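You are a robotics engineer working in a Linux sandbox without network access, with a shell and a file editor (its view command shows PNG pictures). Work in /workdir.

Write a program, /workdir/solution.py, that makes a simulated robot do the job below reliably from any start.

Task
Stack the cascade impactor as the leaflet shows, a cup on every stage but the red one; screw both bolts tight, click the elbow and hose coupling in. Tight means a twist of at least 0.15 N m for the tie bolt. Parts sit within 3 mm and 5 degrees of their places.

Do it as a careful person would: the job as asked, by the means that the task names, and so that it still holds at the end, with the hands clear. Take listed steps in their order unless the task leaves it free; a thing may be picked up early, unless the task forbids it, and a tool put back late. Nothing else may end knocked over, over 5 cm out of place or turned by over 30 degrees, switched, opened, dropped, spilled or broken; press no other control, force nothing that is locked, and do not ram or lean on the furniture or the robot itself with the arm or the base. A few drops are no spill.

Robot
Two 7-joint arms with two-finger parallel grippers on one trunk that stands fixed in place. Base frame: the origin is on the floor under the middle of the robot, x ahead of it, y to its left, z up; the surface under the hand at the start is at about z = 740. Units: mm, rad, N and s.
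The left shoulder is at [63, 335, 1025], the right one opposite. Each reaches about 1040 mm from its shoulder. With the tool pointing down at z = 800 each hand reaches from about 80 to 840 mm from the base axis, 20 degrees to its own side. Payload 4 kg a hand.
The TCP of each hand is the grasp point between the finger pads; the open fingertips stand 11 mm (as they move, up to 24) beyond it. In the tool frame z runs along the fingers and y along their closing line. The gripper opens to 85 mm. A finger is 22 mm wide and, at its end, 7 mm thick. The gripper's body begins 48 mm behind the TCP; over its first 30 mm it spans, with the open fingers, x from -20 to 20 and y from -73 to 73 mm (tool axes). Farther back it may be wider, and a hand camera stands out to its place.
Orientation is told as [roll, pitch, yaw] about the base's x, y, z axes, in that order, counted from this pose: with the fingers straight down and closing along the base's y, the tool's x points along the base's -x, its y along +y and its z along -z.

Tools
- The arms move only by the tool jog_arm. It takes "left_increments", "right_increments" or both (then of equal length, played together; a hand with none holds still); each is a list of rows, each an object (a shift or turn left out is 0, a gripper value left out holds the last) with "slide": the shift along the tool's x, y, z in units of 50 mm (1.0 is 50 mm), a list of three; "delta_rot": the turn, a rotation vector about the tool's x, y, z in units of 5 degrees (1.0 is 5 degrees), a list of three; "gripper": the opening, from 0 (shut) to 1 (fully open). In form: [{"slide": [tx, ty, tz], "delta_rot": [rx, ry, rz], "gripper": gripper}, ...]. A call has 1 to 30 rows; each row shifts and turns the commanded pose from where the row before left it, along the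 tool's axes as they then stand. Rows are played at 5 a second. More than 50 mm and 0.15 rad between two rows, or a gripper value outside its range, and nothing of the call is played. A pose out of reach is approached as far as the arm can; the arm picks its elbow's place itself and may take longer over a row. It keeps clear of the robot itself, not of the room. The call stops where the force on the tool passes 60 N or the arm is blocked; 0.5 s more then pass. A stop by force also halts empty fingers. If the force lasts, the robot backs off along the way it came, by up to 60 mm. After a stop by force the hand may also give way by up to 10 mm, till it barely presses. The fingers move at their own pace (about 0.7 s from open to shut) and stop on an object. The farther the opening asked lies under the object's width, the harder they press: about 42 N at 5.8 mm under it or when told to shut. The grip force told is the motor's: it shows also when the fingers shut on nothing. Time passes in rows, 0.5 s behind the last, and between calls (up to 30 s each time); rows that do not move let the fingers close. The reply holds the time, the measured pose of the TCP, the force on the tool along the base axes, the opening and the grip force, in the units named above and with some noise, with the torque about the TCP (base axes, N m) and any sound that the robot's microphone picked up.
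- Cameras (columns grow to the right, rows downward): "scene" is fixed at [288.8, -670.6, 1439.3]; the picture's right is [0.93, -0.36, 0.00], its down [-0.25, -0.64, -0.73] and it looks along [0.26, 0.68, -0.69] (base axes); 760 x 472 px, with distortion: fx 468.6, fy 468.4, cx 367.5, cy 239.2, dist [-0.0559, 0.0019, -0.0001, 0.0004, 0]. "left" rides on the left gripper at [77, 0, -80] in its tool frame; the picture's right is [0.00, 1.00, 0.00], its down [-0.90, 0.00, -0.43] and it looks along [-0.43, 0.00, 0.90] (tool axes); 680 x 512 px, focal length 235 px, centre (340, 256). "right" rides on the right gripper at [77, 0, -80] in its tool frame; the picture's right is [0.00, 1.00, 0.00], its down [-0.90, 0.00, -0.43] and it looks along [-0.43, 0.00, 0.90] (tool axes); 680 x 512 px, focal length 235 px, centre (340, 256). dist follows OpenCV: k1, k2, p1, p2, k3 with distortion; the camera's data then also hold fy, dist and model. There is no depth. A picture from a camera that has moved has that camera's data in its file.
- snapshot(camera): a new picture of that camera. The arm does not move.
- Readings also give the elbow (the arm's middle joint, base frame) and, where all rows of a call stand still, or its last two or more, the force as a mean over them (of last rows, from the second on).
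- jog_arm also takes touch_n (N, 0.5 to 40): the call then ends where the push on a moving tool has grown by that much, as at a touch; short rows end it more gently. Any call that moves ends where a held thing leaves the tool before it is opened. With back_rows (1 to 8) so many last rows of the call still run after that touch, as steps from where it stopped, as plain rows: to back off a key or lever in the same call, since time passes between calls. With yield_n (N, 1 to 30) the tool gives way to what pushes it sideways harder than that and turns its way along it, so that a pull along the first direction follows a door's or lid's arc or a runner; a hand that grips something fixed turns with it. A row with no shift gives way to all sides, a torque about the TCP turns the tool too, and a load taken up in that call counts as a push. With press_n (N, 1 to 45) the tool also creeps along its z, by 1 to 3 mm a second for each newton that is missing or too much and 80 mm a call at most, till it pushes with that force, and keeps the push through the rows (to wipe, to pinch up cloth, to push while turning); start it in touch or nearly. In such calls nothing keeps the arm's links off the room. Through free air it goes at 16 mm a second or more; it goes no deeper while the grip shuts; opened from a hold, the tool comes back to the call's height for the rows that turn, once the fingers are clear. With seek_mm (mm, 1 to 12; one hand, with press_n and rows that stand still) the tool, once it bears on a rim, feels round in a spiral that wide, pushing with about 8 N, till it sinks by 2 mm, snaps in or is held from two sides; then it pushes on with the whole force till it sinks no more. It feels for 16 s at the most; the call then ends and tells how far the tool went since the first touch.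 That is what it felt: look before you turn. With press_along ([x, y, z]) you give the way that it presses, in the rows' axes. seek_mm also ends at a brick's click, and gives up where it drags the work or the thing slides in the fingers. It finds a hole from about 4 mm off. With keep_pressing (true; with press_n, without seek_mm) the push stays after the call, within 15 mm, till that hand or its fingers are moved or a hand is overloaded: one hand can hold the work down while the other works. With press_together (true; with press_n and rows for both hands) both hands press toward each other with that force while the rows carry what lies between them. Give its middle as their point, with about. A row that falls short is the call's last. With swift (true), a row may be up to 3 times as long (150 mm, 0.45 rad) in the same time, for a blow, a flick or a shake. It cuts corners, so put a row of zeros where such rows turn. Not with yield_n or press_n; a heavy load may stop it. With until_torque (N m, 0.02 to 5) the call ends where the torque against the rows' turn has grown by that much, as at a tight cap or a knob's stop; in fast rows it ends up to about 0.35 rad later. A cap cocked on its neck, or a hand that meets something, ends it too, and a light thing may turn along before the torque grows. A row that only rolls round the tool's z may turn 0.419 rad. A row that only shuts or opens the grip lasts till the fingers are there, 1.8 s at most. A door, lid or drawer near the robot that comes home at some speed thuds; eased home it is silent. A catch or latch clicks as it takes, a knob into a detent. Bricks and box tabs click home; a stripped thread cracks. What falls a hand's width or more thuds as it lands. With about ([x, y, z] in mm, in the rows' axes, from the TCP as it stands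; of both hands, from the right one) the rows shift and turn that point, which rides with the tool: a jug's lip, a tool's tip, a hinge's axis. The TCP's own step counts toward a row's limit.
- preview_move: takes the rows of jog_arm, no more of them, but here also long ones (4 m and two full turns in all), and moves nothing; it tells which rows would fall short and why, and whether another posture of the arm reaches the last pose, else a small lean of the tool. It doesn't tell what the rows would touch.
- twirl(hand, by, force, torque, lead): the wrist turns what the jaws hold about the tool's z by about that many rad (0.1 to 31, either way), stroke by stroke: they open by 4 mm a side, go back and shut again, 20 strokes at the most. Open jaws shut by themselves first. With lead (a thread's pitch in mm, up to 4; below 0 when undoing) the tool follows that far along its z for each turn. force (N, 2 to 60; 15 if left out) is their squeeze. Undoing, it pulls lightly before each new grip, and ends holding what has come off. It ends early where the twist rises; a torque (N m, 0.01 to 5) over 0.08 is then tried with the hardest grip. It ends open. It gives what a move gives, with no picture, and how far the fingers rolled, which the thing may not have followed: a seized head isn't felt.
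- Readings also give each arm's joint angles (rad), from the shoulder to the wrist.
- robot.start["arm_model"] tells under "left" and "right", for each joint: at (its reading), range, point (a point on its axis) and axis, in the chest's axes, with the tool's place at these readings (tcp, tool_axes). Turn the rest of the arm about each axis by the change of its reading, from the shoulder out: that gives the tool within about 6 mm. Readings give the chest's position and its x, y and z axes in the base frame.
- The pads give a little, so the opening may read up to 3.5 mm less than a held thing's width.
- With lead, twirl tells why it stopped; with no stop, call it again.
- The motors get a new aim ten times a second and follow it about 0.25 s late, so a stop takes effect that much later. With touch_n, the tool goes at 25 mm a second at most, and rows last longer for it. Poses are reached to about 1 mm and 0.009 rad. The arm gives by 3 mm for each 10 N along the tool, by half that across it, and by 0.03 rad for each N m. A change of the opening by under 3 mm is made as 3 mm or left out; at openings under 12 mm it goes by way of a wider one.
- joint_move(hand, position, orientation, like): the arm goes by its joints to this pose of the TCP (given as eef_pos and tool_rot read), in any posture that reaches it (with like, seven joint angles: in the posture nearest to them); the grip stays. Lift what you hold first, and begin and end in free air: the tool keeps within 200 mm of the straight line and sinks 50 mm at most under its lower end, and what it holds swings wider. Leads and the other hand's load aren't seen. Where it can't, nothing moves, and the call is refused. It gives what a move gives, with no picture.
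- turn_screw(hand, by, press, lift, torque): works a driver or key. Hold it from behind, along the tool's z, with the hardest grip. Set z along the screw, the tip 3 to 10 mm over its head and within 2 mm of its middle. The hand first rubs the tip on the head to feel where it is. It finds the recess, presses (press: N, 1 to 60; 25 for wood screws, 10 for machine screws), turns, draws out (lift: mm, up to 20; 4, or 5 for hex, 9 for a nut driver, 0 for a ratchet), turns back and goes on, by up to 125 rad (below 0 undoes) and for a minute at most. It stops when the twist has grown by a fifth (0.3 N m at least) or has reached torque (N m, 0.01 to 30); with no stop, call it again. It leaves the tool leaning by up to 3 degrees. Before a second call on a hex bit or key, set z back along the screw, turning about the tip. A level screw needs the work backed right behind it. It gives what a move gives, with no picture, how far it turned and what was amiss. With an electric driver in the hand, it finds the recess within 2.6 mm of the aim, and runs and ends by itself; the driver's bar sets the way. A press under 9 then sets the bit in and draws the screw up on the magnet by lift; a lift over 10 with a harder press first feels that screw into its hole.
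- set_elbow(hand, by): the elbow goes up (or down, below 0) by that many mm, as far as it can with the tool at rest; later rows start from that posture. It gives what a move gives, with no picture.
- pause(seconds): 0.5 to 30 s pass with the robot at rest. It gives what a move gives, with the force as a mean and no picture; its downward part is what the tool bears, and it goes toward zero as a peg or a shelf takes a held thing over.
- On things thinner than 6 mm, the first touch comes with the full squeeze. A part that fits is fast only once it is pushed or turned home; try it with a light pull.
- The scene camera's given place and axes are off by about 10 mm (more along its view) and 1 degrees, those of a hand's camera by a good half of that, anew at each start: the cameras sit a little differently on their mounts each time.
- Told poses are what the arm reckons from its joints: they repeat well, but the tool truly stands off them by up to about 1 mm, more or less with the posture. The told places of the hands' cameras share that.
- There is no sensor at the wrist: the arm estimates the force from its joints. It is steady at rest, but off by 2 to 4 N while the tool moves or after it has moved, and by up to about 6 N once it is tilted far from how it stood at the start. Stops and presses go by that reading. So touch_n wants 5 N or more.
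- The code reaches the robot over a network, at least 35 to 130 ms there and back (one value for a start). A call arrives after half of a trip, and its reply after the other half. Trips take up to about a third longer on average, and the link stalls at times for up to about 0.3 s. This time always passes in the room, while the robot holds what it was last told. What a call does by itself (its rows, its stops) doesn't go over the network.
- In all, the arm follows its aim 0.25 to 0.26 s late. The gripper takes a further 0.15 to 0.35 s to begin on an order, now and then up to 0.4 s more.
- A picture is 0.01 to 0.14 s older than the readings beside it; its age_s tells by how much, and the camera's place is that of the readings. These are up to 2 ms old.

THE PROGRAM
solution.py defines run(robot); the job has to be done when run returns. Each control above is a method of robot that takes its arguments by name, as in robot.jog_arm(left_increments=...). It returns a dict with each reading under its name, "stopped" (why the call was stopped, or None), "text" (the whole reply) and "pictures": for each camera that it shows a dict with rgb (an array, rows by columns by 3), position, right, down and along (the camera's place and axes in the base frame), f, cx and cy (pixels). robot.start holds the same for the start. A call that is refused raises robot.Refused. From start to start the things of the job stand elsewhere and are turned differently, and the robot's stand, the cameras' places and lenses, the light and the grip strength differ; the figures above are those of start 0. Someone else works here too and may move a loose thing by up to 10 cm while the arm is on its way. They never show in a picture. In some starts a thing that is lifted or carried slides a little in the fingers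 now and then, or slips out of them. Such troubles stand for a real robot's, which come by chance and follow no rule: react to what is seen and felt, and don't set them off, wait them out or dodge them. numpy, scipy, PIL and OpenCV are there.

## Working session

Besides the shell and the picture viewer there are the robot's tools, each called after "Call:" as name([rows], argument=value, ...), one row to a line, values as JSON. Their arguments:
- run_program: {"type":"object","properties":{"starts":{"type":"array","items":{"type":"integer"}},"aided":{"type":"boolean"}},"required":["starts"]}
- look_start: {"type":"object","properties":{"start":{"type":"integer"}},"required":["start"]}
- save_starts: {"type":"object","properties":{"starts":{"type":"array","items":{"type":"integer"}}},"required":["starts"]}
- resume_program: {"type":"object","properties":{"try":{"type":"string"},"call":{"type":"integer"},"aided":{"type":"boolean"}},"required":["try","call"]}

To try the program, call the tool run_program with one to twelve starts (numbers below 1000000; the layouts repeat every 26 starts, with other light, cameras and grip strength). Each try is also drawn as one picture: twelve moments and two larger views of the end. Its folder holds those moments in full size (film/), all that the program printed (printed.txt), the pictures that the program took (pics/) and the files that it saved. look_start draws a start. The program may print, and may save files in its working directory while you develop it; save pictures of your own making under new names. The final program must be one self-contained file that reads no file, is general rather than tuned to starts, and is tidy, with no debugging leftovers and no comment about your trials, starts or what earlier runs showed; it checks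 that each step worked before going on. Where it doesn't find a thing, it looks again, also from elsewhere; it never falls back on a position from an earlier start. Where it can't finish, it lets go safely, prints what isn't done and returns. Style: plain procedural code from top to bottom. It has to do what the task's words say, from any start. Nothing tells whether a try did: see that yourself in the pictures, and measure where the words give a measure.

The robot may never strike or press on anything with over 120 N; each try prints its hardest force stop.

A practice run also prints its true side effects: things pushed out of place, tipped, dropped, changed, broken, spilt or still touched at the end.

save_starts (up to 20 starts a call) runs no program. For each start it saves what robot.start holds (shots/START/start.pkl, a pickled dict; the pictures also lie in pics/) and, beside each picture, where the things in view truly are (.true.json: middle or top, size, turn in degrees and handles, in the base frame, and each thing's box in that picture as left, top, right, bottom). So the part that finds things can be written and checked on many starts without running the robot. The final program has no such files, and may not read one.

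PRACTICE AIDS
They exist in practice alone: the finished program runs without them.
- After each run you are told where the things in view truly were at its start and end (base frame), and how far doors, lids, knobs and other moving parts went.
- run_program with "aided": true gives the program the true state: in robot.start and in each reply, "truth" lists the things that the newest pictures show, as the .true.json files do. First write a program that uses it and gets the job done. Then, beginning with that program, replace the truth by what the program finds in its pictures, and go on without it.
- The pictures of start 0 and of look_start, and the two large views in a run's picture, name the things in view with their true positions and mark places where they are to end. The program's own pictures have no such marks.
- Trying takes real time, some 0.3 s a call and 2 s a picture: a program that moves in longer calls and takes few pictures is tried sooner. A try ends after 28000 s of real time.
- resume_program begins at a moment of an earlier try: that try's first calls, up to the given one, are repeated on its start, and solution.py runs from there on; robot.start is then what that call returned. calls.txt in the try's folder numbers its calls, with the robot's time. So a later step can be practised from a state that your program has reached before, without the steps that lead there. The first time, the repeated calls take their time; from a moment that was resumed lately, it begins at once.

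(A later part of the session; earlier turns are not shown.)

```bash
cd /workdir; sed -n 1,520p solution.py
```

```text
"""Assemble the cascade impactor: stages and cups, inlet cone, tie bolts, elbow and hose coupling.

Lengths are in mm and places in the base frame. A pose is a pair (position, rotation matrix).
Parts are found by fitting their outlines to the edges in the pictures of the hand cameras.
"""
import cv2
import numpy as np
from scipy.optimize import least_squares, linear_sum_assignment
from scipy.spatial import cKDTree
from scipy.spatial.transform import Rotation

# The robot.
UP = np.array([0.0, 0.0, 1.0])
SIDE = {"left": 1, "right": -1}
SHOULDERS = {hand: np.array([60.0, 335.0 * side, 1025.0]) for hand, side in SIDE.items()}
RESTS = {hand: np.array([380.0, 290.0 * side, 1040.0, 0.0, 0.0]) for hand, side in SIDE.items()}
REST_JOINTS = [0.12, 0.05, 0.0, 1.82, 0.0, 1.26, -0.12]
UPPER_ARM, FOREARM, WRIST_TO_TCP, FULL_REACH = 421.0, 314.0, 309.5, 724.0
FORWARD, BACKWARD = np.radians([50, -40])
HOVER, RELEASE = 24.0, 11.0

# Where parts are looked for, where the hands may go, and where the left hand looks from (the right one opposite).
WORK_AREA = np.array([[380.0, -640.0], [940.0, 640.0]])
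HAND_AREA = np.array([[400.0, -510.0], [870.0, 510.0]])
LOOKOUTS = np.array([(480, 300), (630, 300), (630, 90), (480, 90)])
OTHER_LOOKOUTS = np.array([(560, 400), (690, 200), (560, 10), (430, 200)])
CLOSE_LOOKOUTS = np.array([(-110, -55), (-25, -55), (-25, 55), (-110, 55)])

# The impactor. A seat is the height of a part's origin above that of the part it goes onto.
STAGES = ["black", "purple", "blue", "green", "yellow", "orange", "red"]
CUPS = [f"cup {number}" for number in range(1, 7)]
PUSH_FITS = ["elbow", "coupling"]
HUES = {"purple": 268, "blue": 220, "green": 145, "yellow": 50, "orange": 24, "red": 0}
STAGE_PITCH = 19.0
CUP_SEAT = 20.0
ELBOW_SEAT = 45.5
BOLT_SEAT, BOLT_HOME, THREAD_PITCH = 28.0, 22.0, 1.0
COUPLING_SEAT = -11.0
BASE_SEAT = 30.0
POST_Y, POST_TOP = 46.0, 30.0
SOCKET = np.array([-37.0, -63.8, 28.0])
KNOB_TOP = 186.0
RACK_TOP = 45.0
RACK_PLACES = {"bolt 1": (0, 5), "bolt 2": (60, 5), "coupling": (115, 35), "elbow": (170, 33)}


def ear(sign):
    """The top outline of one slotted ear of the cone."""
    corners = [(27, 11.5), (59, 11.5), (59, 4), (42.5, 4), (42.5, -4), (59, -4), (59, -11.5), (27, -11.5)]
    return [(across, sign * out, 26) for out, across in corners]


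def rectangle(x0, x1, y0, y1, z):
    return [(x0, y0, z), (x1, y0, z), (x1, y1, z), (x0, y1, z), (x0, y0, z)]


def arch(x):
    """The upper half of the elbow's blue mouth, x in front of its axis."""
    return [(x, 13.4 * np.cos(angle), 56 + 13.4 * np.sin(angle)) for angle in np.linspace(0.3, np.pi - 0.3, 7)]


# Each shape stands on its origin. rings: (x, y, radius, z); lines: chains of points;
# rods: solid cylinders (x, y, radius, bottom, top); bores: (radius, floor) on the axis.
SHAPES = {
    "stage": dict(rings=[(0, 0, 28, 18.3), (0, 0, 20.1, 25), (0, 0, 22.9, 24.2), (0, 0, 28, 0.6), (0, 0, 19.4, 19.6)],
                  rods=[(0, 0, 28, 0.6, 18.3), (0, 0, 22.9, 18.3, 24.6)], bores=[(19.9, 19.4)]),
    "filled stage": dict(rings=[(0, 0, 28, 18.3), (0, 0, 22.9, 24.2), (0, 0, 28, 0.6)],
                         rods=[(0, 0, 28, 0.6, 18.3), (0, 0, 22.9, 18.3, 24.6)], humps=[(0, 0, 19, 24, 32.5)]),
    "cup": dict(rings=[(0, 0, 19, 13), (0, 0, 17.4, 13), (0, 0, 18.8, 0.6), (0, 0, 17.3, 2)],
                rods=[(0, 0, 19, 0.6, 13)], bores=[(17.4, 1.8)]),
    "overturned stage": dict(rings=[(0, 0, 28, 24.4), (0, 0, 23.3, 25), (0, 0, 28, 6.7), (0, 0, 23.3, 9)],
                             rods=[(0, 0, 28, 6.7, 24.4), (0, 0, 22.9, 0.4, 6.7)], bores=[(23.2, 8.8)]),
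    "overturned cup": dict(rings=[(0, 0, 18.8, 12.6), (0, 0, 19, 0)], rods=[(0, 0, 19, 0, 12.4)]),
    "cup floor": dict(rings=[(0, 0, 17.3, 2)], humps=[(0, 0, 19, 0.6, 13)], bores=[(17.4, 1.8)]),
    "cone": dict(rings=[(0, 0, 14, 58), (0, 0, 9.2, 58), (0, 0, 28, 26), (0, 0, 28, 0.6)], lines=[ear(1), ear(-1)],
                 rods=[(0, 0, 28, 0.6, 26), (0, 0, 14, 45, 58)], humps=[(0, 0, 21, 26, 35), (0, 0, 14, 35, 45)]),
    "base": dict(rings=[(0, 0, 22.3, 35.5), (0, 0, 28, BASE_SEAT)]
                 + [(0, s * POST_Y, r, POST_TOP) for s in (1, -1) for r in (10, 6.2)]
                 + [(*SOCKET[:2], r, SOCKET[2]) for r in (9, 4.3)],
                 lines=[rectangle(-52, 52, -80, 80, 13)],
                 rods=[(0, 0, 28, 13, BASE_SEAT)],
                 humps=[(0, 0, 22.8, 30, 35.3), (0, POST_Y, 10, 13, POST_TOP), (0, -POST_Y, 10, 13, POST_TOP)]),
    "bolt": dict(rings=[(0, 0, 12, KNOB_TOP), (0, 0, 12, KNOB_TOP - 12), (0, 0, 3, 0.3)],
                 rods=[(0, 0, 3, 0, KNOB_TOP - 16), (0, 0, 12, KNOB_TOP - 12, KNOB_TOP)]),
    "knob": dict(rings=[(0, 0, 12, KNOB_TOP), (0, 0, 12, KNOB_TOP - 12)], rods=[(0, 0, 12, KNOB_TOP - 12, KNOB_TOP)]),
    "coupling": dict(rings=[(0, 0, 8.7, 24.4), (0, 0, 3.6, 39.1), (0, 0, 8.7, 10), (0, 0, 3.2, 0.6)],
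                     rods=[(0, 0, 8.7, 10, 24.4), (0, 0, 4.5, 24.4, 37.4), (0, 0, 3.8, 0, 10)]),
    "sunk coupling": dict(rings=[(0, 0, 8.7, 24.4), (0, 0, 3.6, 39.1), (0, 0, 8.7, 10)],
                          rods=[(0, 0, 8.7, 10, 24.4), (0, 0, 4.5, 24.4, 37.4)]),
    "socket": dict(rings=[(0, 0, 9, 0), (0, 0, 4.3, 0), (0, 0, 9, -15)], rods=[(0, 0, 9, -15, 0)]),
    "elbow": dict(rings=[(0, 0, 16, 16), (0, 0, 16, 12)],
                  lines=[rectangle(-13.7, 13.7, -13.7, 13.7, 69.8), arch(27), arch(42)]
                  + [[(x0, y, 56), (x1, y, 56)] for x0, x1, r in ((15, 27, 11), (27, 42, 13.4)) for y in (r, -r)],
                  humps=[(0, 0, 14.5, 42, 69), (0, 0, 11, 16, 42), (0, 0, 16, 12, 16), (28, 0, 11, 45, 62)]),
    "rack": dict(lines=[rectangle(-25, 195, -35, 35, RACK_TOP)]),
}

# Bulk to keep clear of, as upright prisms: (x, y, half length, half width, rounding, bottom, top).
BODIES = {
    "stage": [(0, 0, 0, 0, 28, 0, 25)],
    "cup": [(0, 0, 0, 0, 19, 0, 13)],
    "cone": [(0, 0, 0, 0, 28, 0, 28), (0, 0, 0, 0, 21, 28, 37), (0, 0, 0, 0, 14, 37, 58), (0, 0, 11.5, 59, 0, 17, 26)],
    "socket": [(0, 0, 0, 0, 9, -15, 0)],
    "base": [(0, 0, 52, 80, 0, 0, 13), (0, 0, 0, 0, 28, 13, 35),
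             (0, POST_Y, 0, 0, 10, 13, POST_TOP), (0, -POST_Y, 0, 0, 10, 13, POST_TOP)],
    "bolt": [(0, 0, 0, 0, 3, 0, KNOB_TOP - 16), (0, 0, 0, 0, 12, KNOB_TOP - 16, KNOB_TOP)],
    "coupling": [(0, 0, 0, 0, 8.3, 0, 40)],
    "elbow": [(0, 0, 0, 0, 17, 0, 70), (28, 0, 14, 14, 0, 40, 72)],
    "rack": [(85, 0, 110, 35, 0, 0, RACK_TOP)],
}

# How each kind is held. width: between the pads; opening: on the way in; low: the fingers' lowest corner above
# the part's origin; lift: what frees it; rise: to look at it; entry: how deep it goes into its place;
# looks: in how many turns about its axis it looks alike; turns and tilts: the hand's choices, in degrees.
ROUND = dict(looks=24, turns=[0])
GRIPS = {
    "stage": dict(ROUND, width=56, opening=76, low=4, lift=30, rise=55, entry=6, tilts=range(0, 41, 5)),
    "cup": dict(ROUND, width=38, opening=58, low=5.2, lift=30, rise=55, entry=5.5, tilts=range(0, 41, 5)),
    "bolt": dict(ROUND, width=24, opening=44, low=176, lift=52, rise=30, entry=2, tilts=range(0, 31, 5)),
    "coupling": dict(ROUND, width=9, opening=30, low=26, lift=25, rise=45, entry=11, tilts=range(-25, -14, 5)),
    "cone": dict(width=28, opening=50, low=45, lift=30, rise=55, entry=6, tilts=range(0, 41, 5),
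                 looks=2, turns=range(0, 180, 10)),
    "elbow": dict(width=28, opening=50, low=47, lift=28, rise=45, entry=12.5, tilts=range(0, 36, 5),
                  looks=1, turns=[180]),
}

# Headings, from the base's own, in which the camera sees past the stack to a post or the socket.
CLEAR_VIEW = {"bolt": 0.0, "coupling": -np.pi / 2}

# What is known: of each arm, of the table, the pose of each part, which parts are in place and which have gone astray.
arms = {hand: dict(mount=np.zeros(6), held=None) for hand in SIDE}
world = dict(table=740.0, bounds=HAND_AREA)
parts = {}
stack = []
astray = set()


def spin(vector):
    return Rotation.from_rotvec(vector).as_matrix()


def unit(vectors):
    return vectors / np.maximum(np.linalg.norm(vectors, axis=-1, keepdims=True), 1e-9)


def fingertip(gap):
    """How far the fingertips stand beyond the TCP at this opening."""
    return np.sqrt(57.5 ** 2 - (gap / 2 - 5.5) ** 2) - 33


# ---------------------------------------------------------------- pictures

def find_edges(rgb):
    """Edge points to a fraction of a pixel, with their normals and a weight from 0 to 1."""
    smooth = cv2.GaussianBlur(rgb.astype(np.float32), (0, 0), 0.7)
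    gx, gy = cv2.Scharr(smooth, -1, 1, 0), cv2.Scharr(smooth, -1, 0, 1)
    xx, xy, yy = (gx * gx).sum(2), (gx * gy).sum(2), (gy * gy).sum(2)
    angle = 0.5 * np.arctan2(2 * xy, xx - yy)
    strength = np.sqrt(xx + yy + np.hypot(xx - yy, 2 * xy))
    strength /= max(np.percentile(strength, 40), 30)
    nu, nv = np.cos(angle), np.sin(angle)
    v, u = np.indices(strength.shape, dtype=np.float32)
    ahead = cv2.remap(strength, u + nu, v + nv, cv2.INTER_CUBIC)
    behind = cv2.remap(strength, u - nu, v - nv, cv2.INTER_CUBIC)
    peak = (strength > np.maximum(ahead, behind)) & (strength > 2.5)
    ahead, behind, strength = ahead[peak], behind[peak], strength[peak]
    normals = np.c_[nu[peak], nv[peak]].astype(float)
    shift = 0.5 * (behind - ahead) / (behind + ahead - 2 * strength)
    return np.c_[u[peak], v[peak]] + shift[:, None] * normals, normals, strength ** 2 / (strength ** 2 + 16)


def edge_keys(pixels, normals):
    """Search keys that lie close together for edges of like place and direction."""
    nu, nv = normals[..., 0], normals[..., 1]
    return np.concatenate([pixels, 3 * np.stack([nu * nu - nv * nv, 2 * nu * nv], -1)], -1)


def place_camera(view, mount):
    """The view with its camera moved by a mount correction (shift and turn in the tool's axes)."""
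    tool = view["tool"][1]
    return dict(view, eye=view["told_eye"] + tool @ mount[:3], axes=spin(tool @ mount[3:]) @ view["told_axes"])


def project(view, points):
    local = (points - view["eye"]) @ view["axes"]
    return view["centre"] + view["f"] * local[..., :2] / np.maximum(local[..., 2:], 1)


def onto_plane(view, pixels, height):
    rays = np.c_[(pixels - view["centre"]) / view["f"], np.ones(len(pixels))] @ view["axes"].T
    return view["eye"] + rays * ((height - view["eye"][2]) / np.minimum(rays[:, 2:], -1e-3))


def open_area(view):
    """A mask of the pixels that the hand itself does not cover."""
    mask = np.ones(view["rgb"].shape[:2], np.uint8)
    half, tip = view["gap"] / 2, fingertip(view["gap"])
    blocks = [(11, half, half + 7, tip - 38, tip), (11, half + 6, half + 17, tip - 45, tip - 15),
              (17, half + 3, half + 32, tip - 60, tip - 38), (19, 22, 75, -60, tip - 55), (19, 0, 75, -60, -48)]
    for x, y0, y1, z0, z1 in blocks:
        for sign in (1, -1):
            corners = np.array([(a, sign * b, c) for a in (x, -x) for b in (y0, y1) for c in (z0, z1)])
            pixels = project(view, view["tool"][0] + corners @ view["tool"][1].T)
            cv2.fillConvexPoly(mask, cv2.convexHull(np.round(pixels).astype(np.int32)), 0)
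    mask[:3] = mask[-3:] = mask[:, :3] = mask[:, -3:] = 0
    return mask


def make_view(picture, tool, gap, mount):
    left, _, right = np.linalg.svd(np.array([picture["right"], picture["down"], picture["along"]], float).T)
    rgb = np.asarray(picture["rgb"])
    pixels, normals, weights = find_edges(rgb)
    view = dict(rgb=rgb, f=picture["f"], centre=np.array([picture["cx"], picture["cy"]]) - 0.5,
                told_eye=np.array(picture["position"], float), told_axes=left @ right, tool=tool, gap=gap,
                pixels=pixels, normals=normals, weights=weights, tree=cKDTree(edge_keys(pixels, normals)))
    view = place_camera(view, mount)
    return dict(view, open=open_area(view))


def sample(image, pixels):
    u, v = np.round(pixels).astype(int).T
    return image[np.clip(v, 0, image.shape[0] - 1), np.clip(u, 0, image.shape[1] - 1)]


def slanting(view):
    """Whether the camera looks so flatly that it cannot well tell farther from lower."""
    return view["axes"][2, 2] > -0.8


# ---------------------------------------------------------------- outlines

def circle(radius, height, count=24):
    angles = np.linspace(0, 2 * np.pi, count, endpoint=False)
    return np.c_[radius * np.cos(angles), radius * np.sin(angles), np.full(count, height)]


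def outline(shape, eye, spacing=2.0):
    """Points and directions of the edges that show from eye, all in the shape's own axes."""
    points, tangents = [], []
    for x, y, radius, z in shape.get("rings", []):
        ring = circle(radius, 0, int(2 * np.pi * radius / spacing) + 6)
        points.append(ring + (x, y, z))
        tangents.append(np.cross(UP, ring) / radius)
    chains = list(shape.get("lines", []))
    for x, y, radius, bottom, top in shape.get("rods", []):
        away = eye[:2] - (x, y)
        if np.linalg.norm(away) > 1.2 * radius:
            for sign in (1, -1):
                angle = np.arctan2(away[1], away[0]) + sign * np.arccos(radius / np.linalg.norm(away))
                chains.append([(x + radius * np.cos(angle), y + radius * np.sin(angle), z) for z in (bottom, top)])
    for chain in chains:
        for start, end in zip(np.array(chain[:-1], float), np.array(chain[1:], float)):
            seen_length = np.linalg.norm(np.cross(end - start, unit(eye - (start + end) / 2)))
            count = int(seen_length / spacing) + 1
            along = (np.arange(count)[:, None] + 0.5) / count
            points.append(start + along * (end - start))
            tangents.append(np.tile(unit(end - start), (len(along), 1)))
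    points, tangents = np.concatenate(points), np.concatenate(tangents)
    probes = points[:, None] + unit(eye - points)[:, None] * np.geomspace(0.8, 200, 28)[:, None]
    solid = np.zeros(probes.shape[:2], bool)
    for x, y, radius, bottom, top in shape.get("rods", []) + shape.get("humps", []):
        solid |= (np.hypot(probes[..., 0] - x, probes[..., 1] - y) < radius - 0.15) \
            & (probes[..., 2] > bottom) & (probes[..., 2] < top)
    for radius, floor in shape.get("bores", []):
        solid &= (np.hypot(probes[..., 0], probes[..., 1]) > radius + 0.15) | (probes[..., 2] < floor)
    seen = ~solid.any(1)
    return points[seen], tangents[seen]


def shown_outline(view, shape, pose):
    """The outline in the base frame, less what the hand covers, and the share of it that is left."""
    position, rotation = pose
    points, tangents = outline(shape, (view["eye"] - position) @ rotation)
    points, tangents = position + points @ rotation.T, tangents @ rotation.T
    shown = sample(view["open"], project(view, points)).astype(bool) | shape.get("uncovered", False)
    return points[shown], tangents[shown], shown.sum() / max(len(shown), 1)


def match_edges(view, points, tangents, slack):
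    """For outline points: how far off the nearest like edge lies (px), the match's weight, and the normal."""
    pixels = project(view, points)
    along = unit(project(view, points + 0.1 * tangents) - pixels)
    normals = np.stack([along[..., 1], -along[..., 0]], -1)
    distance, index = view["tree"].query(edge_keys(pixels, normals), distance_upper_bound=2.0 + 2 * slack)
    index = np.minimum(index, len(view["pixels"]) - 1)
    offset = ((view["pixels"][index] - pixels) * normals).sum(-1)
    rest = np.minimum(distance, 50) ** 2 - offset ** 2
    weight = view["weights"][index] * np.exp(-0.5 * (offset / slack) ** 2 - np.maximum(rest, 0) / 6)
    return offset, weight * np.isfinite(distance), normals


def best_shift(views, shape, pose, shifts):
    """The one of these shifts under which the outline meets the most edges."""
    score = np.zeros(len(shifts))
    for view in views:
        points, tangents, _ = shown_outline(view, shape, pose)
        every = len(points) // 90 + 1
        if len(points):
            score += match_edges(view, points[::every] + shifts[:, None], tangents[::every], 1.0)[1].sum(1) * every
    return pose[0] + shifts[score.argmax()], pose[1]


def grid(step, x, y, z=0):
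    axes = [np.arange(-int(reach / step), int(reach / step) + 1) * step for reach in (x, y, z)]
    return np.stack(np.meshgrid(*axes), -1).reshape(-1, 3).astype(float)


def support(view, shape, pose):
    """The share of the outline that lies on edges, or None where too little of it is in view."""
    points, tangents, share = shown_outline(view, shape, pose)
    return match_edges(view, points, tangents, 0.7)[1].mean() if share > 0.55 else None


def evidence(view, shape, pose):
    """Counts the outline's points for the pose where they lie on edges and against it where they do not."""
    return match_edges(view, *shown_outline(view, shape, pose)[:2], 0.7)[1] - 0.25


def turned(pose, turn, pivot):
    return pivot + spin(turn) @ (pose[0] - pivot), spin(turn) @ pose[1]


def fit(views, shape, pose, freedom, frame=np.eye(3), pivot=(0, 0, 0), slacks=(1.5, 1.0, 0.6)):
    """Draw the pose onto the edges.

    freedom: its likely error, as three shifts and three turns in frame's axes about a pivot in the shape.
    """
    position, rotation = pose
    scale = np.kron(np.eye(2), frame) * np.asarray(freedom, float)
    moved = np.zeros(6)
    for slack in slacks:
        outlines = [shown_outline(view, shape, (position, rotation))[:2] for view in views]
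        outlines = [((points - position) @ rotation, tangents @ rotation) for points, tangents in outlines]
        for _ in range(4):
            matrix, vector = np.eye(6), -moved
            for view, (points, tangents) in zip(views, outlines):
                arm = points @ rotation.T
                offset, weight, normals = match_edges(view, position + arm, tangents @ rotation.T, slack)
                local = (position + arm - view["eye"]) @ view["axes"]
                depth = np.maximum(local[:, 2:], 1)
                pull = np.c_[normals, -(normals * local[:, :2]).sum(1) / depth[:, 0]] * view["f"] / depth
                pull = pull @ view["axes"].T
                rows = np.c_[pull, np.cross(arm - rotation @ pivot, pull)] @ scale
                matrix = matrix + rows.T @ (rows * weight[:, None])
                vector = vector + rows.T @ (offset * weight)
            step = np.linalg.solve(matrix, vector)
            moved += step
            position, rotation = turned((position, rotation), scale[3:] @ step, position + rotation @ pivot)
            position = position + scale[:3] @ step
    return position, rotation


def edges_on_plane(views, height, area):
    """The edges within an area, laid onto a level plane: places, directions, the length each stands for, and eyes."""
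    edges = []
    for view in views:
        spots = onto_plane(view, view["pixels"], height)
        steps = onto_plane(view, view["pixels"] + view["normals"][:, ::-1] * (1, -1), height) - spots
        weights = view["weights"] * np.minimum(np.linalg.norm(steps, axis=1), 2.5)
        keep = sample(view["open"], view["pixels"]) & ((spots[:, :2] > area[0]) & (spots[:, :2] < area[1])).all(1)
        edges.append([each[keep > 0] for each in (spots, unit(steps), weights, np.tile(view["eye"], (len(spots), 1)))])
    return [np.concatenate(each) for each in zip(*edges)]


def tally(spots, weights, area):
    """The weights summed in cells of 2 mm."""
    size = ((area[1] - area[0]) / 2).astype(int) + 1
    cells = np.round((spots[:, :2] - area[0]) / 2).astype(int)
    inside = ((cells >= 0) & (cells < size)).all(1)
    sums = np.bincount(cells[inside] @ (size[1], 1), weights[inside], size.prod())
    return sums.reshape(size).astype(np.float32)


def ring_votes(edges, shape, axis, levels, area):
    """For each level, a map of the edges' votes for the origin of a shape whose first two rings have this axis."""
    spots, directions, weights, eyes = edges
    rays, maps = (spots - eyes) / (spots - eyes)[:, 2:], []
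    inward = np.cross(axis, unit(np.cross(axis, np.cross(rays, directions))))
    sources = [eyes + sign * radius * inward - z * axis for _, _, radius, z in shape["rings"][:2] for sign in (1, -1)]
    for level in levels:
        votes = sum(tally(source + rays * (level - source[:, 2:]), weights, area) for source in sources)
        maps.append(cv2.GaussianBlur(votes, (0, 0), 1.0) - cv2.GaussianBlur(votes, (0, 0), 4.0))
    return np.array(maps)


def ring_peaks(views, shape, level, count):
    """The likeliest places of a round shape that stands upright on a level."""
    edges = edges_on_plane(views, level + shape["rings"][0][3], WORK_AREA + [[-30], [30]])
    votes = ring_votes(edges, shape, UP, [level], WORK_AREA)[0]
    cells = np.argwhere((votes == cv2.dilate(votes, np.ones((7, 7)))) & (votes > 0))
    cells = cells[np.argsort(-votes[tuple(cells.T)])[:count]]
    return [np.r_[WORK_AREA[0] + 2 * cell, level] for cell in cells]


# ---------------------------------------------------------------- camera mounts

SLIDE = (5, 5, 0, 0, 0, 0)


def finger_shape(gap):
    """The edges of the two finger pads that face the camera, in the tool's axes."""
    tip, lines = fingertip(gap), []
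    for sign in (1, -1):
        pad, inner, outer = (sign * (gap / 2 + out) for out in (0.1, 1.55, 6.7))
        corners = [(inner, 3.3), (outer, 3.3), (outer, 37.3), (inner, 37.3), (inner, 3.3)]
        lines.append([(11, y, tip - back) for y, back in corners])
        lines += [[(9, pad, tip - 0.4), (-9, pad, tip - 0.4)], [(-11, pad, tip - 5), (-11, pad, tip - 37)]]
    return dict(lines=lines, uncovered=True)


def remounted(views, mount):
    views = [place_camera(view, mount) for view in views]
    return [dict(view, open=open_area(view)) for view in views]


def finger_edges(view):
    """Points on the fingers, the pixels where they are seen, and the weighted normals of those edges."""
    shape = finger_shape(view["gap"])
    pose = fit([view], shape, view["tool"], (3, 3, 3, 0, 0, 0))
    points, tangents, _ = shown_outline(view, shape, pose)
    offset, weight, normals = match_edges(view, points, tangents, 0.6)
    pixels = project(view, points) + offset[:, None] * normals
    return points - pose[0] + view["tool"][0], pixels, normals * 0.25 * np.sqrt(weight)[:, None]


def landmarks(views, table):
    """The stages and cups in these views as marks (x, y, height), and their sightings (view, mark, column, row)."""
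    marks, sightings = [], []
    for number, view in enumerate(views):
        taken = []
        for shape, height in ((SHAPES["stage"], 20), (SHAPES["cup"], 11)):
            for spot in ring_peaks([view], shape, table, 9):
                pose = fit([view], shape, (spot, np.eye(3)), SLIDE)
                if (support(view, shape, pose) or 0) < 0.42 or any(np.linalg.norm(pose[0] - t) < 35 for t in taken):
                    continue
                taken.append(pose[0])
                mark = np.r_[pose[0][:2], height]
                index = next((i for i, known in enumerate(marks) if np.linalg.norm(known - mark) < 8), len(marks))
                if index == len(marks):
                    marks.append(mark)
                sightings.append((number, index, *project(view, pose[0] + height * UP)))
    return np.reshape(marks, (-1, 3)), np.reshape(sightings, (-1, 4))


def mount_misfit(guess, views, fingers, marks, sightings):
    """The errors left by a guess at the mount, the table's height and the places of the marks."""
    places = np.c_[guess[7:].reshape(-1, 2), marks[:, 2] + guess[6]]
    errors = [guess[:3] / 50, guess[3:6] / 0.08, [(guess[6] - world["table"]) / 30]]
    for number, (view, (points, pixels, normals)) in enumerate(zip(views, fingers)):
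        view, seen = place_camera(view, guess[:6]), sightings[sightings[:, 0] == number]
        errors.append((project(view, places[seen[:, 1].astype(int)]) - seen[:, 2:]).ravel())
        errors.append(((project(view, points) - pixels) * normals).sum(1))
    return np.concatenate(errors)


def calibrate(views):
    """Find how a camera sits on its hand, from the fingers and from round parts seen in several views.

    Returns the correction of the mount and the height of the table.
    """
    axes = views[0]["tool"][1]
    shifts = grid(1.5, 13, 13, 13)
    score = np.zeros(len(shifts))
    for view in views:
        points, tangents, _ = shown_outline(view, finger_shape(view["gap"]), view["tool"])
        score += match_edges(view, points[::4] - (shifts @ axes.T)[:, None], tangents[::4], 1.5)[1].sum(1)
    mount, table = np.r_[shifts[score.argmax()], 0, 0, 0], world["table"]
    for _ in range(2):
        views = remounted(views, mount)
        fingers, (marks, sightings) = [finger_edges(view) for view in views], landmarks(views, table)
        guess = np.r_[mount, table, marks[:, :2].ravel()]
        for scale in (2.0, 0.3):
            guess = least_squares(mount_misfit, guess, loss="cauchy", f_scale=scale, x_scale="jac",
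                                  args=(views, fingers, marks, sightings)).x
        mount, table = guess[:6], guess[6]
    return mount, table


# ---------------------------------------------------------------- finding the parts

def yawed(angle):
    return spin(angle * UP)


def yaw_of(rotation):
    return np.arctan2(rotation[1, 0], rotation[0, 0])


def rate(views, shape, pose):
    """The support of a pose in the views that show it best."""
    supports = sorted((s for s in (support(view, shape, pose) for view in views) if s is not None), reverse=True)
    return np.mean(supports[:max(2, (len(supports) + 1) // 2)]) if supports else 0.0


def best_yaw(views, shape, position, angles):
    return position, yawed(max(angles, key=lambda angle: rate(views, shape, (position, yawed(angle)))))


def candidates(views, kind, level, count):
    """Fitted poses of a shape standing on a level, each with its rating, the best first."""
    shape, found = SHAPES[kind], []
    for spot in ring_peaks(views, shape, level, count):
        pose, top = (spot, np.eye(3)), spot + shape["rings"][0][3] * UP
        near = [view for view in views if sample(view["open"], project(view, top[None]))[0]]
        near = sorted(near, key=lambda view: np.linalg.norm(view["eye"] - spot))[:4]
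        if "lines" in shape:
            pose = best_yaw(near[:2], shape, spot, np.radians(np.arange(0, 360 if kind == "base" else 180, 4)))
        pose = fit(near, shape, pose, (5, 5, 0, 0, 0, 0.1 if "lines" in shape else 0))
        found.append((rate(near, shape, pose), pose))
    found.sort(key=lambda item: -item[0])
    return [(rating, pose) for rank, (rating, pose) in enumerate(found)
            if all(np.linalg.norm(pose[0] - better[0]) > 30 for _, better in found[:rank])]


def rack_pose(rack, name):
    """Where a part stands in the rack."""
    along, height = RACK_PLACES[name]
    return rack[0] + rack[1] @ (along, 0, height), rack[1] @ yawed(-np.pi / 2)
```

```bash
cd /workdir; sed -n 520,1000p solution.py
```

```text
def find_rack(views):
    """The rack's pose, from the two long edges of its top and from the parts that stand in it."""
    spots, directions, weights, _ = edges_on_plane(views, world["table"] + RACK_TOP, WORK_AREA)
    middle, area = np.r_[WORK_AREA.mean(0), world["table"]], np.array([[-700.0, -700.0], [700.0, 700.0]])
    spots, peaks = spots - middle, []
    for angle in np.radians(np.arange(0, 180, 1.5)):
        axes = yawed(angle)
        lengthwise, crosswise = np.abs(directions @ axes[:, 1]) < 0.12, np.abs(directions @ axes[:, 0]) < 0.12
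        sides = cv2.boxFilter(tally(spots[lengthwise] @ axes, weights[lengthwise], area), -1, (2, 110), normalize=False)
        ends = cv2.boxFilter(tally(spots[crosswise] @ axes, weights[crosswise], area), -1, (35, 3), normalize=False)
        votes = np.minimum(np.roll(sides, 17, 1), np.roll(sides, -18, 1))
        votes += (np.roll(ends, 55, 0) + np.roll(ends, -55, 0)) / 2
        cell = np.array(np.unravel_index(votes.argmax(), votes.shape))
        peaks.append((votes.max(), middle + axes @ np.r_[area[0] + 2 * cell, 0], angle))
    found = []
    for _, centre, angle in sorted(peaks, key=lambda peak: -peak[0])[:8]:
        for axes in (yawed(angle), yawed(angle + np.pi)):
            rack = fit(views, SHAPES["rack"], (centre - 85 * axes[:, 0], axes), (5, 5, 0, 0, 0, 0.05))
            ratings = [rate(views, SHAPES[kind_of(name)], rack_pose(rack, name)) for name in RACK_PLACES
                       if name not in stack]
            found.append((rate(views, SHAPES["rack"], rack) + np.mean(ratings), rack))
    return max(found, key=lambda item: item[0])


def kind_of(name):
    return "stage" if name in STAGES else name.split()[0]


def height_of(kind):
    return BODIES[kind][-1][-1]


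def colour_misfit(views, pose, name):
    """How unlike the named stage the most vivid pixels at this place are, in degrees of hue. Glare is left out."""
    points = pose[0] + np.concatenate([circle(28, 12), circle(25.5, 19), circle(21.5, 25), circle(12, 20)]) @ pose[1].T
    colours = []
    for view in views:
        pixels = project(view, points)
        colours.append(sample(view["rgb"], pixels)[sample(view["open"], pixels).astype(bool)])
    colours = np.concatenate(colours).astype(np.float32)
    colours = colours[colours.max(1) <= max(245, np.percentile(colours.max(1), 25))]
    chroma = np.ptp(colours, axis=1)
    vividness = np.median(chroma)
    if name == "black":
        return max(vividness - 18, 0) * 1.5
    hue = cv2.cvtColor(colours[chroma >= vividness].mean(0)[None, None], cv2.COLOR_RGB2HSV)[0, 0, 0]
    return abs((hue - HUES[name] + 180) % 360 - 180) + max(40 - vividness, 0) * 1.5


# ---------------------------------------------------------------- planning
# A stance of a hand is (x, y, z, heading, tilt): its camera is on the side of heading, and its fingers tilt that way.

def other_hand(hand):
    return "left" if hand == "right" else "right"


def attitude(heading, tilt):
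    angles = np.stack(np.broadcast_arrays(heading, -np.asarray(tilt)), -1)
    return Rotation.from_euler("ZY", angles).as_matrix() @ np.diag([1.0, -1.0, -1.0])


def pose_of(stance):
    return np.array(stance[:3], float), attitude(stance[3], stance[4])


def stance_of(pose):
    position, rotation = pose
    return np.r_[position, np.arctan2(rotation[0, 1], -rotation[1, 1]), np.arctan2(rotation[2, 0], -rotation[2, 2])]


def raised(stances, height):
    return stances + np.array([0, 0, height, 0, 0])


def wrapped(angle):
    return (angle + np.pi) % (2 * np.pi) - np.pi


def compose(outer, inner):
    return outer[0] + outer[1] @ inner[0], outer[1] @ inner[1]


def relative(outer, pose):
    return (pose[0] - outer[0]) @ outer[1], outer[1].T @ pose[1]


def hand_spheres(gap):
    """The hand's bulk as spheres (x, y, z, radius) in the tool's axes."""
    half, tip = gap / 2, fingertip(gap)
    finger = [(x, half + 3.5, tip - back, 5.5) for x in (6, -6) for back in (5, 18, 32)]
    finger += [(0, half + 10, tip - 25, 11), (0, half + 12, -22, 17), (0, 0.6 * half + 30, -48, 19),
               (0, 0.4 * half + 37, -72, 19), (0, 20, -55, 20), (60, 22, -145, 26)]
    body = [(0, 0, z, 39) for z in range(-88, -251, -27)]
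    body += [(80, 0, -80, 20), (80, 0, -98, 20), (55, 0, -100, 20), (-38, 0, -92, 18), (-38, 0, -115, 18)]
    return np.array(finger + [(x, -y, z, radius) for x, y, z, radius in finger] + body, float)


def load_spheres(name, load):
    """Points on a held part, as spheres without radius in the tool's axes."""
    ring = circle(1, 0, 8).round(6)
    points = np.concatenate([(x, y, z) + rounding * ring + np.sign(ring) * (half_x, half_y, 0)
                             for x, y, half_x, half_y, rounding, bottom, top in BODIES[kind_of(name)]
                             for z in np.linspace(bottom, top, int((top - bottom) / 30) + 2)])
    return np.c_[load[0] + points @ load[1].T, np.zeros(len(points))]


def obstacles(without=()):
    """The prisms of all known parts in the base frame, each with its yaw."""
    prisms = [(*(position + rotation @ (x, y, 0))[:2], *size, position[2] + bottom, position[2] + top, yaw_of(rotation))
              for name, (position, rotation) in parts.items() if name not in without
              for x, y, *size, bottom, top in BODIES[kind_of(name)]]
    return np.reshape(prisms, (-1, 8))


def unknown_ground():
    """Prisms for whatever may stand beyond the area that the parts lie in."""
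    (_, right), (far, left) = world["bounds"]
    middles = [(far + 600, 0), (far, left + 590), (far, right - 590)]
    return np.array([(x, y, 500, 500, 0, 0, 2000, 0) for x, y in middles])


def distances(points, prisms):
    x, y, half_x, half_y, rounding, bottom, top, yaw = prisms.T
    dx, dy, z = points[..., :1] - x, points[..., 1:2] - y, points[..., 2:3]
    along, across = np.abs(np.cos(yaw) * dx + np.sin(yaw) * dy), np.abs(np.cos(yaw) * dy - np.sin(yaw) * dx)
    level = np.hypot(np.maximum(along - half_x, 0), np.maximum(across - half_y, 0)) - rounding
    upright = np.maximum(bottom - z, z - top)
    return np.hypot(np.maximum(level, 0), np.maximum(upright, 0)) + np.minimum(np.maximum(level, upright), 0)


def crowding(stances, spheres, prisms):
    """A cost for each stance that grows as the spheres near the prisms; a collision costs 100 or more."""
    centres = stances[:, None, :3] + spheres[:, :3] @ attitude(stances[:, 3], stances[:, 4]).transpose(0, 2, 1)
    clearance = (distances(centres, prisms) - spheres[:, 3:]).min(1)
    return (10 * np.exp(-np.maximum(clearance, 0) / 6) + 50 * np.maximum(2 - clearance, 0)).sum(1)


def bearing_of(hand, points):
    """The direction in which points lie from a shoulder."""
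    return np.arctan2(points[..., 1] - SHOULDERS[hand][1], points[..., 0] - SHOULDERS[hand][0])


def wrists_of(stances):
    return stances[..., :3] - WRIST_TO_TCP * attitude(stances[..., 3], stances[..., 4])[..., 2]


def strain(hand, stances):
    """A cost for each stance near the arm's limits: full stretch, a straight wrist, roll, tilt, and the other arm."""
    wrists, fingers = wrists_of(stances), attitude(stances[:, 3], stances[:, 4])[:, :, 2]
    length, bearing = np.linalg.norm(wrists - SHOULDERS[hand], axis=1), bearing_of(hand, wrists)
    slope = np.arccos(np.clip((length ** 2 + FOREARM ** 2 - UPPER_ARM ** 2) / (2 * FOREARM * length), -1, 1)) \
        - np.arcsin((wrists[:, 2] - SHOULDERS[hand][2]) / length)
    bend = np.arctan2(-fingers[:, 2], fingers[:, 0] * np.cos(bearing) + fingers[:, 1] * np.sin(bearing)) - slope
    apart = np.linalg.norm(wrists[:, :2] - RESTS[other_hand(hand)][:2], axis=1)
    return (np.maximum(length - 685, 0) / 12) ** 2 + 20 * np.maximum(length - FULL_REACH, 0) \
        + 20 * np.maximum(0.5 - bend, 0) + 600 * np.maximum(0.28 - bend, 0) \
        + 500 * np.maximum(np.abs(stances[:, 3] - bearing) - 2.3, 0) \
        + 2000 * np.abs(stances[:, 4] - np.clip(stances[:, 4], BACKWARD, FORWARD)) + 2 * np.maximum(200 - apart, 0)


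def effort(hand, stances):
    """The strain, and a liking for an upright hand that points away from its shoulder and is not far to either side."""
    crossing = np.maximum(-SIDE[hand] * stances[:, 1] - 60, 0) * np.maximum(700 - stances[:, 0], 0)
    outward = np.maximum(SIDE[hand] * wrists_of(stances)[:, 1] - 445, 0)
    return strain(hand, stances) + 0.7 * (stances[:, 3] - bearing_of(hand, stances)) ** 2 + 4 * stances[:, 4] ** 2 \
        + (crossing / 6000) ** 2 + (outward / 25) ** 2


def planned_load(kind, tilt, turn):
    """The pose of an upright part in the tool's axes when it is held with this tilt and turn."""
    grip, rotation = GRIPS[kind], attitude(0, tilt)
    corner = np.array([-11 * np.cos(tilt) * (1 - abs(tilt)) * np.copysign(1, tilt), 0, grip["low"]])
    tcp = corner + rotation @ (11 * np.copysign(1, tilt), 0, -fingertip(grip["width"]))
    return relative((tcp, rotation), (np.zeros(3), yawed(turn)))


def lean_of(pose):
    return np.arccos(np.clip(pose[1][2, 2], -1, 1))


def holding_stances(kind, load, pose):
    """The stances that hold a load at a pose, one for each turn in which the part looks the same."""
    tilt, looks, axis = np.arctan2(load[1][0, 2], -load[1][2, 2]), GRIPS[kind]["looks"], pose[1][:, 2]
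    if lean_of(pose) > 0.1:
        first = np.arctan2(axis[1], axis[0])
    else:
        first = yaw_of(pose[1]) - yaw_of(attitude(0, tilt) @ load[1])
    headings = first + 2 * np.pi * np.arange(looks) / looks
    tilts = tilt - np.arctan2(axis[0] * np.cos(headings) + axis[1] * np.sin(headings), axis[2])
    return np.c_[pose[0] - attitude(headings, tilts) @ load[0], wrapped(headings), tilts]


def standoff(kind, stances):
    """From where the hand looks at both the part it holds and the place for it."""
    stances = raised(stances, HOVER)
    if kind == "bolt":
        stances[:, :3] -= 70 * parts["base"][1][:, 0]
    elif kind != "coupling":
        stances[:, :2] -= 65 * np.c_[np.cos(stances[:, 3]), np.sin(stances[:, 3])]
    return stances


def best_pick(hand, name, load):
    kind, prisms = kind_of(name), np.r_[obstacles([name]), unknown_ground()]
    grip = GRIPS[kind]
    stances, spheres = holding_stances(kind, load, parts[name]), hand_spheres(grip["opening"])
    skews = attitude(stances[:, 3], 0)[:, :, 1] @ parts[name][1][:, 2]
    costs = effort(hand, stances) + strain(hand, raised(stances, max(grip["rise"], grip["lift"]))) + 300 * skews ** 2 \
        + np.max([crowding(raised(stances, share * grip["rise"]), spheres, prisms) for share in (0, 0.5, 1)], axis=0)
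    return costs.min(), stances[costs.argmin()]


def best_put(hand, name, load, goal):
    kind = kind_of(name)
    grip, prisms = GRIPS[kind], obstacles([name] + stack[-2:] * (kind in ("stage", "cup")))
    stances, spheres = holding_stances(kind, load, goal), hand_spheres(grip["width"] + RELEASE)
    others = [standoff(kind, stances), raised(stances, grip["rise"])]
    if kind == "bolt":
        others.append(stances + np.r_[0.7 * (goal[0] - parts["base"][0])[:2], HOVER, 0, 0])
    costs = effort(hand, stances) + np.max([strain(hand, each) for each in others], axis=0) \
        + np.max([crowding(each, spheres, prisms) for each in (stances, *others)], axis=0)
    if kind in CLEAR_VIEW:
        costs += 40 * np.maximum(np.abs(wrapped(stances[:, 3] - yaw_of(goal[1]) - CLEAR_VIEW[kind])) - 0.4, 0) ** 2
    if kind == "bolt":
        costs += 60 * np.maximum(stances[:, 4] - 0.2, 0)
    return costs.min(), stances[costs.argmin()]


def plan_grip(name, goal):
    """The cheapest way to bring a part to its goal: (cost, hand, load, stance to pick it in)."""
    kind, choices = kind_of(name), []
    for hand in SIDE:
        for tilt in np.radians(GRIPS[kind]["tilts"]):
            for turn in np.radians(GRIPS[kind]["turns"]):
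                load = planned_load(kind, tilt, turn)
                cost, stance = best_pick(hand, name, load)
                if cost < min((choice[0] for choice in choices), default=np.inf):
                    choices.append((cost + best_put(hand, name, load, goal)[0], hand, load, stance))
    return min(choices, key=lambda choice: choice[0])


def free_spot(hand, name, tilts):
    """A clear place on the table for a part, and the heading in which the hand can take all these tilts there."""
    kind, prisms, (low, high) = kind_of(name), np.r_[obstacles([name]), unknown_ground()], world["bounds"]
    spots = grid(20, *(high - low) / 2) + np.r_[(low + high) / 2, world["table"]]
    spots = spots[distances(spots + 6 * UP, prisms).min(1) > GRIPS[kind]["width"] / 2 + 14]
    spheres, choices = hand_spheres(GRIPS[kind]["opening"]), []
    for spot in spots:
        stances = [holding_stances(kind, planned_load(kind, tilt, 0), (spot, np.eye(3))) for tilt in tilts]
        costs = np.max([effort(hand, each) + strain(hand, raised(each, 55)) for each in stances], axis=0)
        if costs.min() < 100:
            costs += np.max([crowding(each, spheres, prisms) for each in stances], axis=0)
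        choices.append((costs.min() + np.linalg.norm(spot - parts[name][0]) / 100, spot, stances[0][costs.argmin()]))
    return min(choices, key=lambda choice: choice[0])


def between(corners, spacing=20):
    """Stances all along a way."""
    legs = [np.linspace(start, end, int(np.linalg.norm((end - start) * (1, 1, 1, 100, 200)) / spacing) + 2)[1:]
            for start, end in zip(corners, corners[1:])]
    return np.concatenate(legs)


def candidate_ways(start, goal, floor):
    """Ways between two stances that go across no lower than floor: straight, or by a point aside or near the goal."""
    ways = [[start, goal]] if np.linalg.norm(goal[:2] - start[:2]) < 40 or min(start[2], goal[2]) > floor else []
    for height in floor + np.r_[0, 15, 30:270:30]:
        first, last = (np.r_[stance[:2], max(stance[2], height), stance[3:]] for stance in (start, goal))
        ways.append([start, first, last, goal])
        stops = [(first + last) / 2 + np.r_[aside, 0, 0] for aside in np.r_[circle(90, 0, 8), circle(180, 0, 8)]]
        if last[2] > first[2] + 10:
            stops += [last + np.r_[aside, 0, 0] for aside in np.r_[[0 * UP], circle(60, 0, 8), circle(130, 0, 8)]]
        for stop in stops:
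            stop[:3] = *np.clip(stop[:2], *world["bounds"]), first[2]
            ways.append([start, first, stop, last, goal])
    return ways


def hazard(stances, load, prisms):
    """A cost for each stance of what a slip would do there: how far the load falls, and whether onto something."""
    fall = stances[:, 2] + (attitude(0, stances[:, 4])[:, 2] @ load[:, :3].T).min(1) - world["table"]
    landed = stances - np.outer(fall, (0, 0, 1, 0, 0))
    return fall / 60 + np.minimum(crowding(landed, load, prisms) / 100, 1)


def plan_way(hand, goal, opening):
    """The corners of a short and clear way from where the hand is to a stance. A held part is carried low."""
    arm, start = arms[hand], stance_of(arms[hand]["aim"])
    load = load_spheres(arm["held"], arm["load"]) if arm["held"] else np.zeros((0, 4))
    spheres = np.r_[hand_spheres(max(opening, arm["gap"])), load]
    other = arms[other_hand(hand)]["pose"][0]
    prisms = np.r_[obstacles([arm["held"]]), [(*other[:2], 0, 0, 90, other[2] - 30, 2000, 0)]]
    lowest = min((spheres[:, :3] @ attitude(0, stance[4])[2] - spheres[:, 3]).min() for stance in (start, goal))
    floor = max(world["table"] + (33 if arm["held"] else 65) - lowest, min(start[2], goal[2]) - 0.01)
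    ways, best = candidate_ways(start, goal, floor), (np.inf, None)
    lengths = [np.linalg.norm(np.diff(way, axis=0)[:, :3], axis=1).sum() for way in ways]
    for index in np.argsort(lengths, kind="stable"):
        stances = between(ways[index])
        cost = lengths[index] / 50 + strain(hand, stances).max()
        if cost < best[0] and arm["held"]:
            cost += hazard(stances, load, prisms).mean() * lengths[index] / 20
        if cost < best[0]:
            cost += crowding(stances, spheres, prisms).sum()
        if cost < best[0]:
            best = (cost, ways[index][1:])
    return best[1]


# ---------------------------------------------------------------- moving

def read(reply):
    """Keep the readings of a reply."""
    for hand, arm in arms.items():
        rotation = Rotation.from_euler("xyz", reply[hand + "_tool_rot"]).as_matrix() @ np.diag([-1.0, 1.0, -1.0])
        arm.update(pose=(np.array(reply[hand + "_eef_pos"], float), rotation), gap=reply[hand + "_finger_gap"],
                   force=np.array(reply[hand + "_wrist_force"], float), roll=reply[hand + "_joint angles"][6])
    return reply


def jog(robot, hand, rows, **options):
    """Play rows. Raises RuntimeError where a held part is lost or the arm is stopped unasked."""
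    arm = arms[hand]
    for first in range(0, len(rows), 30):
        reply = read(robot.jog_arm(**{hand + "_increments": rows[first:first + 30]}, **options))
        if reply["stopped"]:
            break
    name = arm["held"]
    if name and (arm["gap"] < GRIPS[kind_of(name)]["width"] - 4 or "left the tool" in (reply["stopped"] or "")):
        arm.update(held=None, aim=arm["pose"])
        if name not in RACK_PLACES:
            astray.add(name)
            position, rotation = compose(arm["pose"], arm["load"])
            parts[name] = (np.r_[position[:2], world["table"]], yawed(yaw_of(rotation)))
        raise RuntimeError(f"{name} slipped out of the fingers")
    if reply["stopped"] and not options:
        arm["aim"] = arm["pose"]
        raise RuntimeError(f"the {hand} arm was stopped: {reply['stopped']}")
    return reply


def still(count):
    return [dict(slide=[0, 0, 0])] * count


def move(robot, hand, poses, step=35, opening=None, settle=3, **options):
    """Go through these poses in straight lines, step mm a row, and let the arm settle.

    Rows count from the commanded pose, which is not told: "aim" follows it and is drawn gently toward the readings.
    """
    arm, rows, origin = arms[hand], [], arms[hand]["aim"][0]
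    for position, rotation in poses:
        start, axes = arm["aim"]
        turn = Rotation.from_matrix(axes.T @ rotation).as_rotvec()
        count = int(np.ceil(max(np.linalg.norm(position - start) / step, np.linalg.norm(turn) / 0.12) - 0.01))
        for row in range(count):
            slide = (position - start) / count @ axes @ spin(turn * row / count)
            rows.append(dict(slide=(slide / 50).tolist(), delta_rot=(np.degrees(turn) / count / 5).tolist()))
        if count:
            arm["aim"] = (position, rotation)
            rows += still(1)
    rows += still(settle)
    if opening is not None:
        rows[0] = dict(rows[0], gripper=opening / 85)
    reply = jog(robot, hand, rows, **options)
    if reply["stopped"]:
        line = unit(arm["aim"][0] - origin)
        arm["aim"] = (origin + line * (line @ (arm["pose"][0] - origin)), arm["aim"][1])
    miss, twist = arm["pose"][0] - arm["aim"][0], Rotation.from_matrix(arm["pose"][1] @ arm["aim"][1].T).as_rotvec()
    if settle and (np.linalg.norm(miss) > 6 or np.linalg.norm(twist) > 0.04):
        arm["aim"] = arm["pose"]
    elif settle > 2 and "touch_n" not in options:
        arm["aim"] = (arm["aim"][0] + 0.25 * miss, spin(0.2 * twist) @ arm["aim"][1])
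    return reply


def rise(robot, hand, height, **options):
    position, rotation = arms[hand]["aim"]
    move(robot, hand, [(position + height * UP, rotation)], **options)


def lower(robot, hand, stance, entry, beyond):
    """Sink into a stance, by feel over the last entry mm. Returns how far above it the hand ended."""
    move(robot, hand, [pose_of(raised(stance, entry + 4))], step=8)
    move(robot, hand, [pose_of(raised(stance, -beyond))], step=2.5, settle=2, touch_n=7)
    return arms[hand]["pose"][0][2] - stance[2]


def swing(robot, hand, stance, opening=None):
    """Go straight to a stance bit by bit, each time raising the elbow, which a sideways tilt drives outward."""
    start = stance_of(arms[hand]["aim"])
    change = np.linalg.norm(pose_of(stance)[1][:, 2] - arms[hand]["aim"][1][:, 2])
    for each in np.linspace(start, stance, int(change / 0.3) + 2)[1:]:
        move(robot, hand, [pose_of(each)], opening=opening, settle=1)
        read(robot.set_elbow(hand=hand, by=200))


def travel(robot, hand, stance, opening=None):
    """Go to a stance by a clear way, with the other hand out of it."""
    park(robot, other_hand(hand))
    arms[hand]["parked"] = False
    for _ in range(2):
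        way = plan_way(hand, stance, opening or 0)
        if -SIDE[hand] * pose_of(stance)[1][1, 2] > 0.45:
            for corner in way:
                swing(robot, hand, corner, opening)
            way = [stance]
        move(robot, hand, [pose_of(corner) for corner in way], opening=opening)
        if np.linalg.norm(arms[hand]["pose"][0] - stance[:3]) < 6:
            return
    raise RuntimeError(f"the {hand} hand does not get to {stance[:3].round()}")


def park(robot, hand):
    """Bring a hand to rest, and its arm into the elbow-up posture that the plans count on."""
    arm, rest = arms[hand], RESTS[hand]
    if not arm["parked"]:
        move(robot, hand, [pose_of(corner) for corner in plan_way(hand, rest, 0)], step=45, settle=0)
        try:
            read(robot.joint_move(hand=hand, position=rest[:3].tolist(), orientation=[0, 0, np.pi], like=REST_JOINTS))
        except robot.Refused:
            read(robot.set_elbow(hand=hand, by=200))
        arm["parked"] = True


def centre_wrist(robot, hand):
    """Roll the wrist to the middle of its range, where the camera points away from the shoulder."""
    position, rotation = arms[hand]["aim"]
    roll = -SIDE[hand] * arms[hand]["roll"]
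    count = int(abs(roll) / 0.4) + 1
    jog(robot, hand, [dict(delta_rot=[0, 0, np.degrees(roll) / count / 5])] * count + still(2))
    arms[hand]["aim"] = (position, rotation @ spin(roll * UP))


def unfold(robot, hand):
    """Draw a hand back from wherever it starts."""
    arms[hand].update(aim=arms[hand]["pose"], parked=False)
    move(robot, hand, [(RESTS[hand][:3], arms[hand]["aim"][1])], opening=85)
    centre_wrist(robot, hand)
    park(robot, hand)


def set_fingers(robot, hand, opening):
    jog(robot, hand, [dict(gripper=max(opening, 0) / 85)])


def press(robot, hand, force, rows, **options):
    """Push straight down with a force. Returns whether something was heard to snap in."""
    down = (-UP @ arms[hand]["aim"][1]).tolist()
    reply = jog(robot, hand, still(rows), press_n=force, press_along=down, **options)
    arms[hand]["aim"] = arms[hand]["pose"]
    return "heard: snap" in reply["text"]


def look(robot, hand):
    arm = arms[hand]
    reply = robot.snapshot(camera=hand)
    return make_view(reply["pictures"][hand], arm["pose"], arm["gap"], arm["mount"])


# ---------------------------------------------------------------- keeping track of the parts

def survey(robot, hand, lookouts, lowest=245):
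    """Pictures from above these spots, with the fingers now wide and now narrow."""
    views = []
    for (x, y), opening in zip(lookouts, (85, 36, 85, 36)):
        stances = np.array([(x, y, world["table"] + z, 0, 0.26) for z in range(lowest, 370, 20)])
        costs = stances[:, 2] / 50 + strain(hand, stances) + crowding(stances, hand_spheres(85), obstacles())
        travel(robot, hand, stances[costs.argmin()], opening)
        views.append(look(robot, hand))
    return views


def take_stock(views, names):
    """Look for these parts all over the table. Returns the names of those that were not seen."""
    unseen = list(names)
    if any(name in RACK_PLACES for name in names):
        rating, rack = find_rack(views)
        standing = {name: rack_pose(rack, name) for name in RACK_PLACES if name in names and rating > 0.6}
        for name, pose in standing.items():
            if rate(views, standing_shape(name), pose) > 0.2:
```

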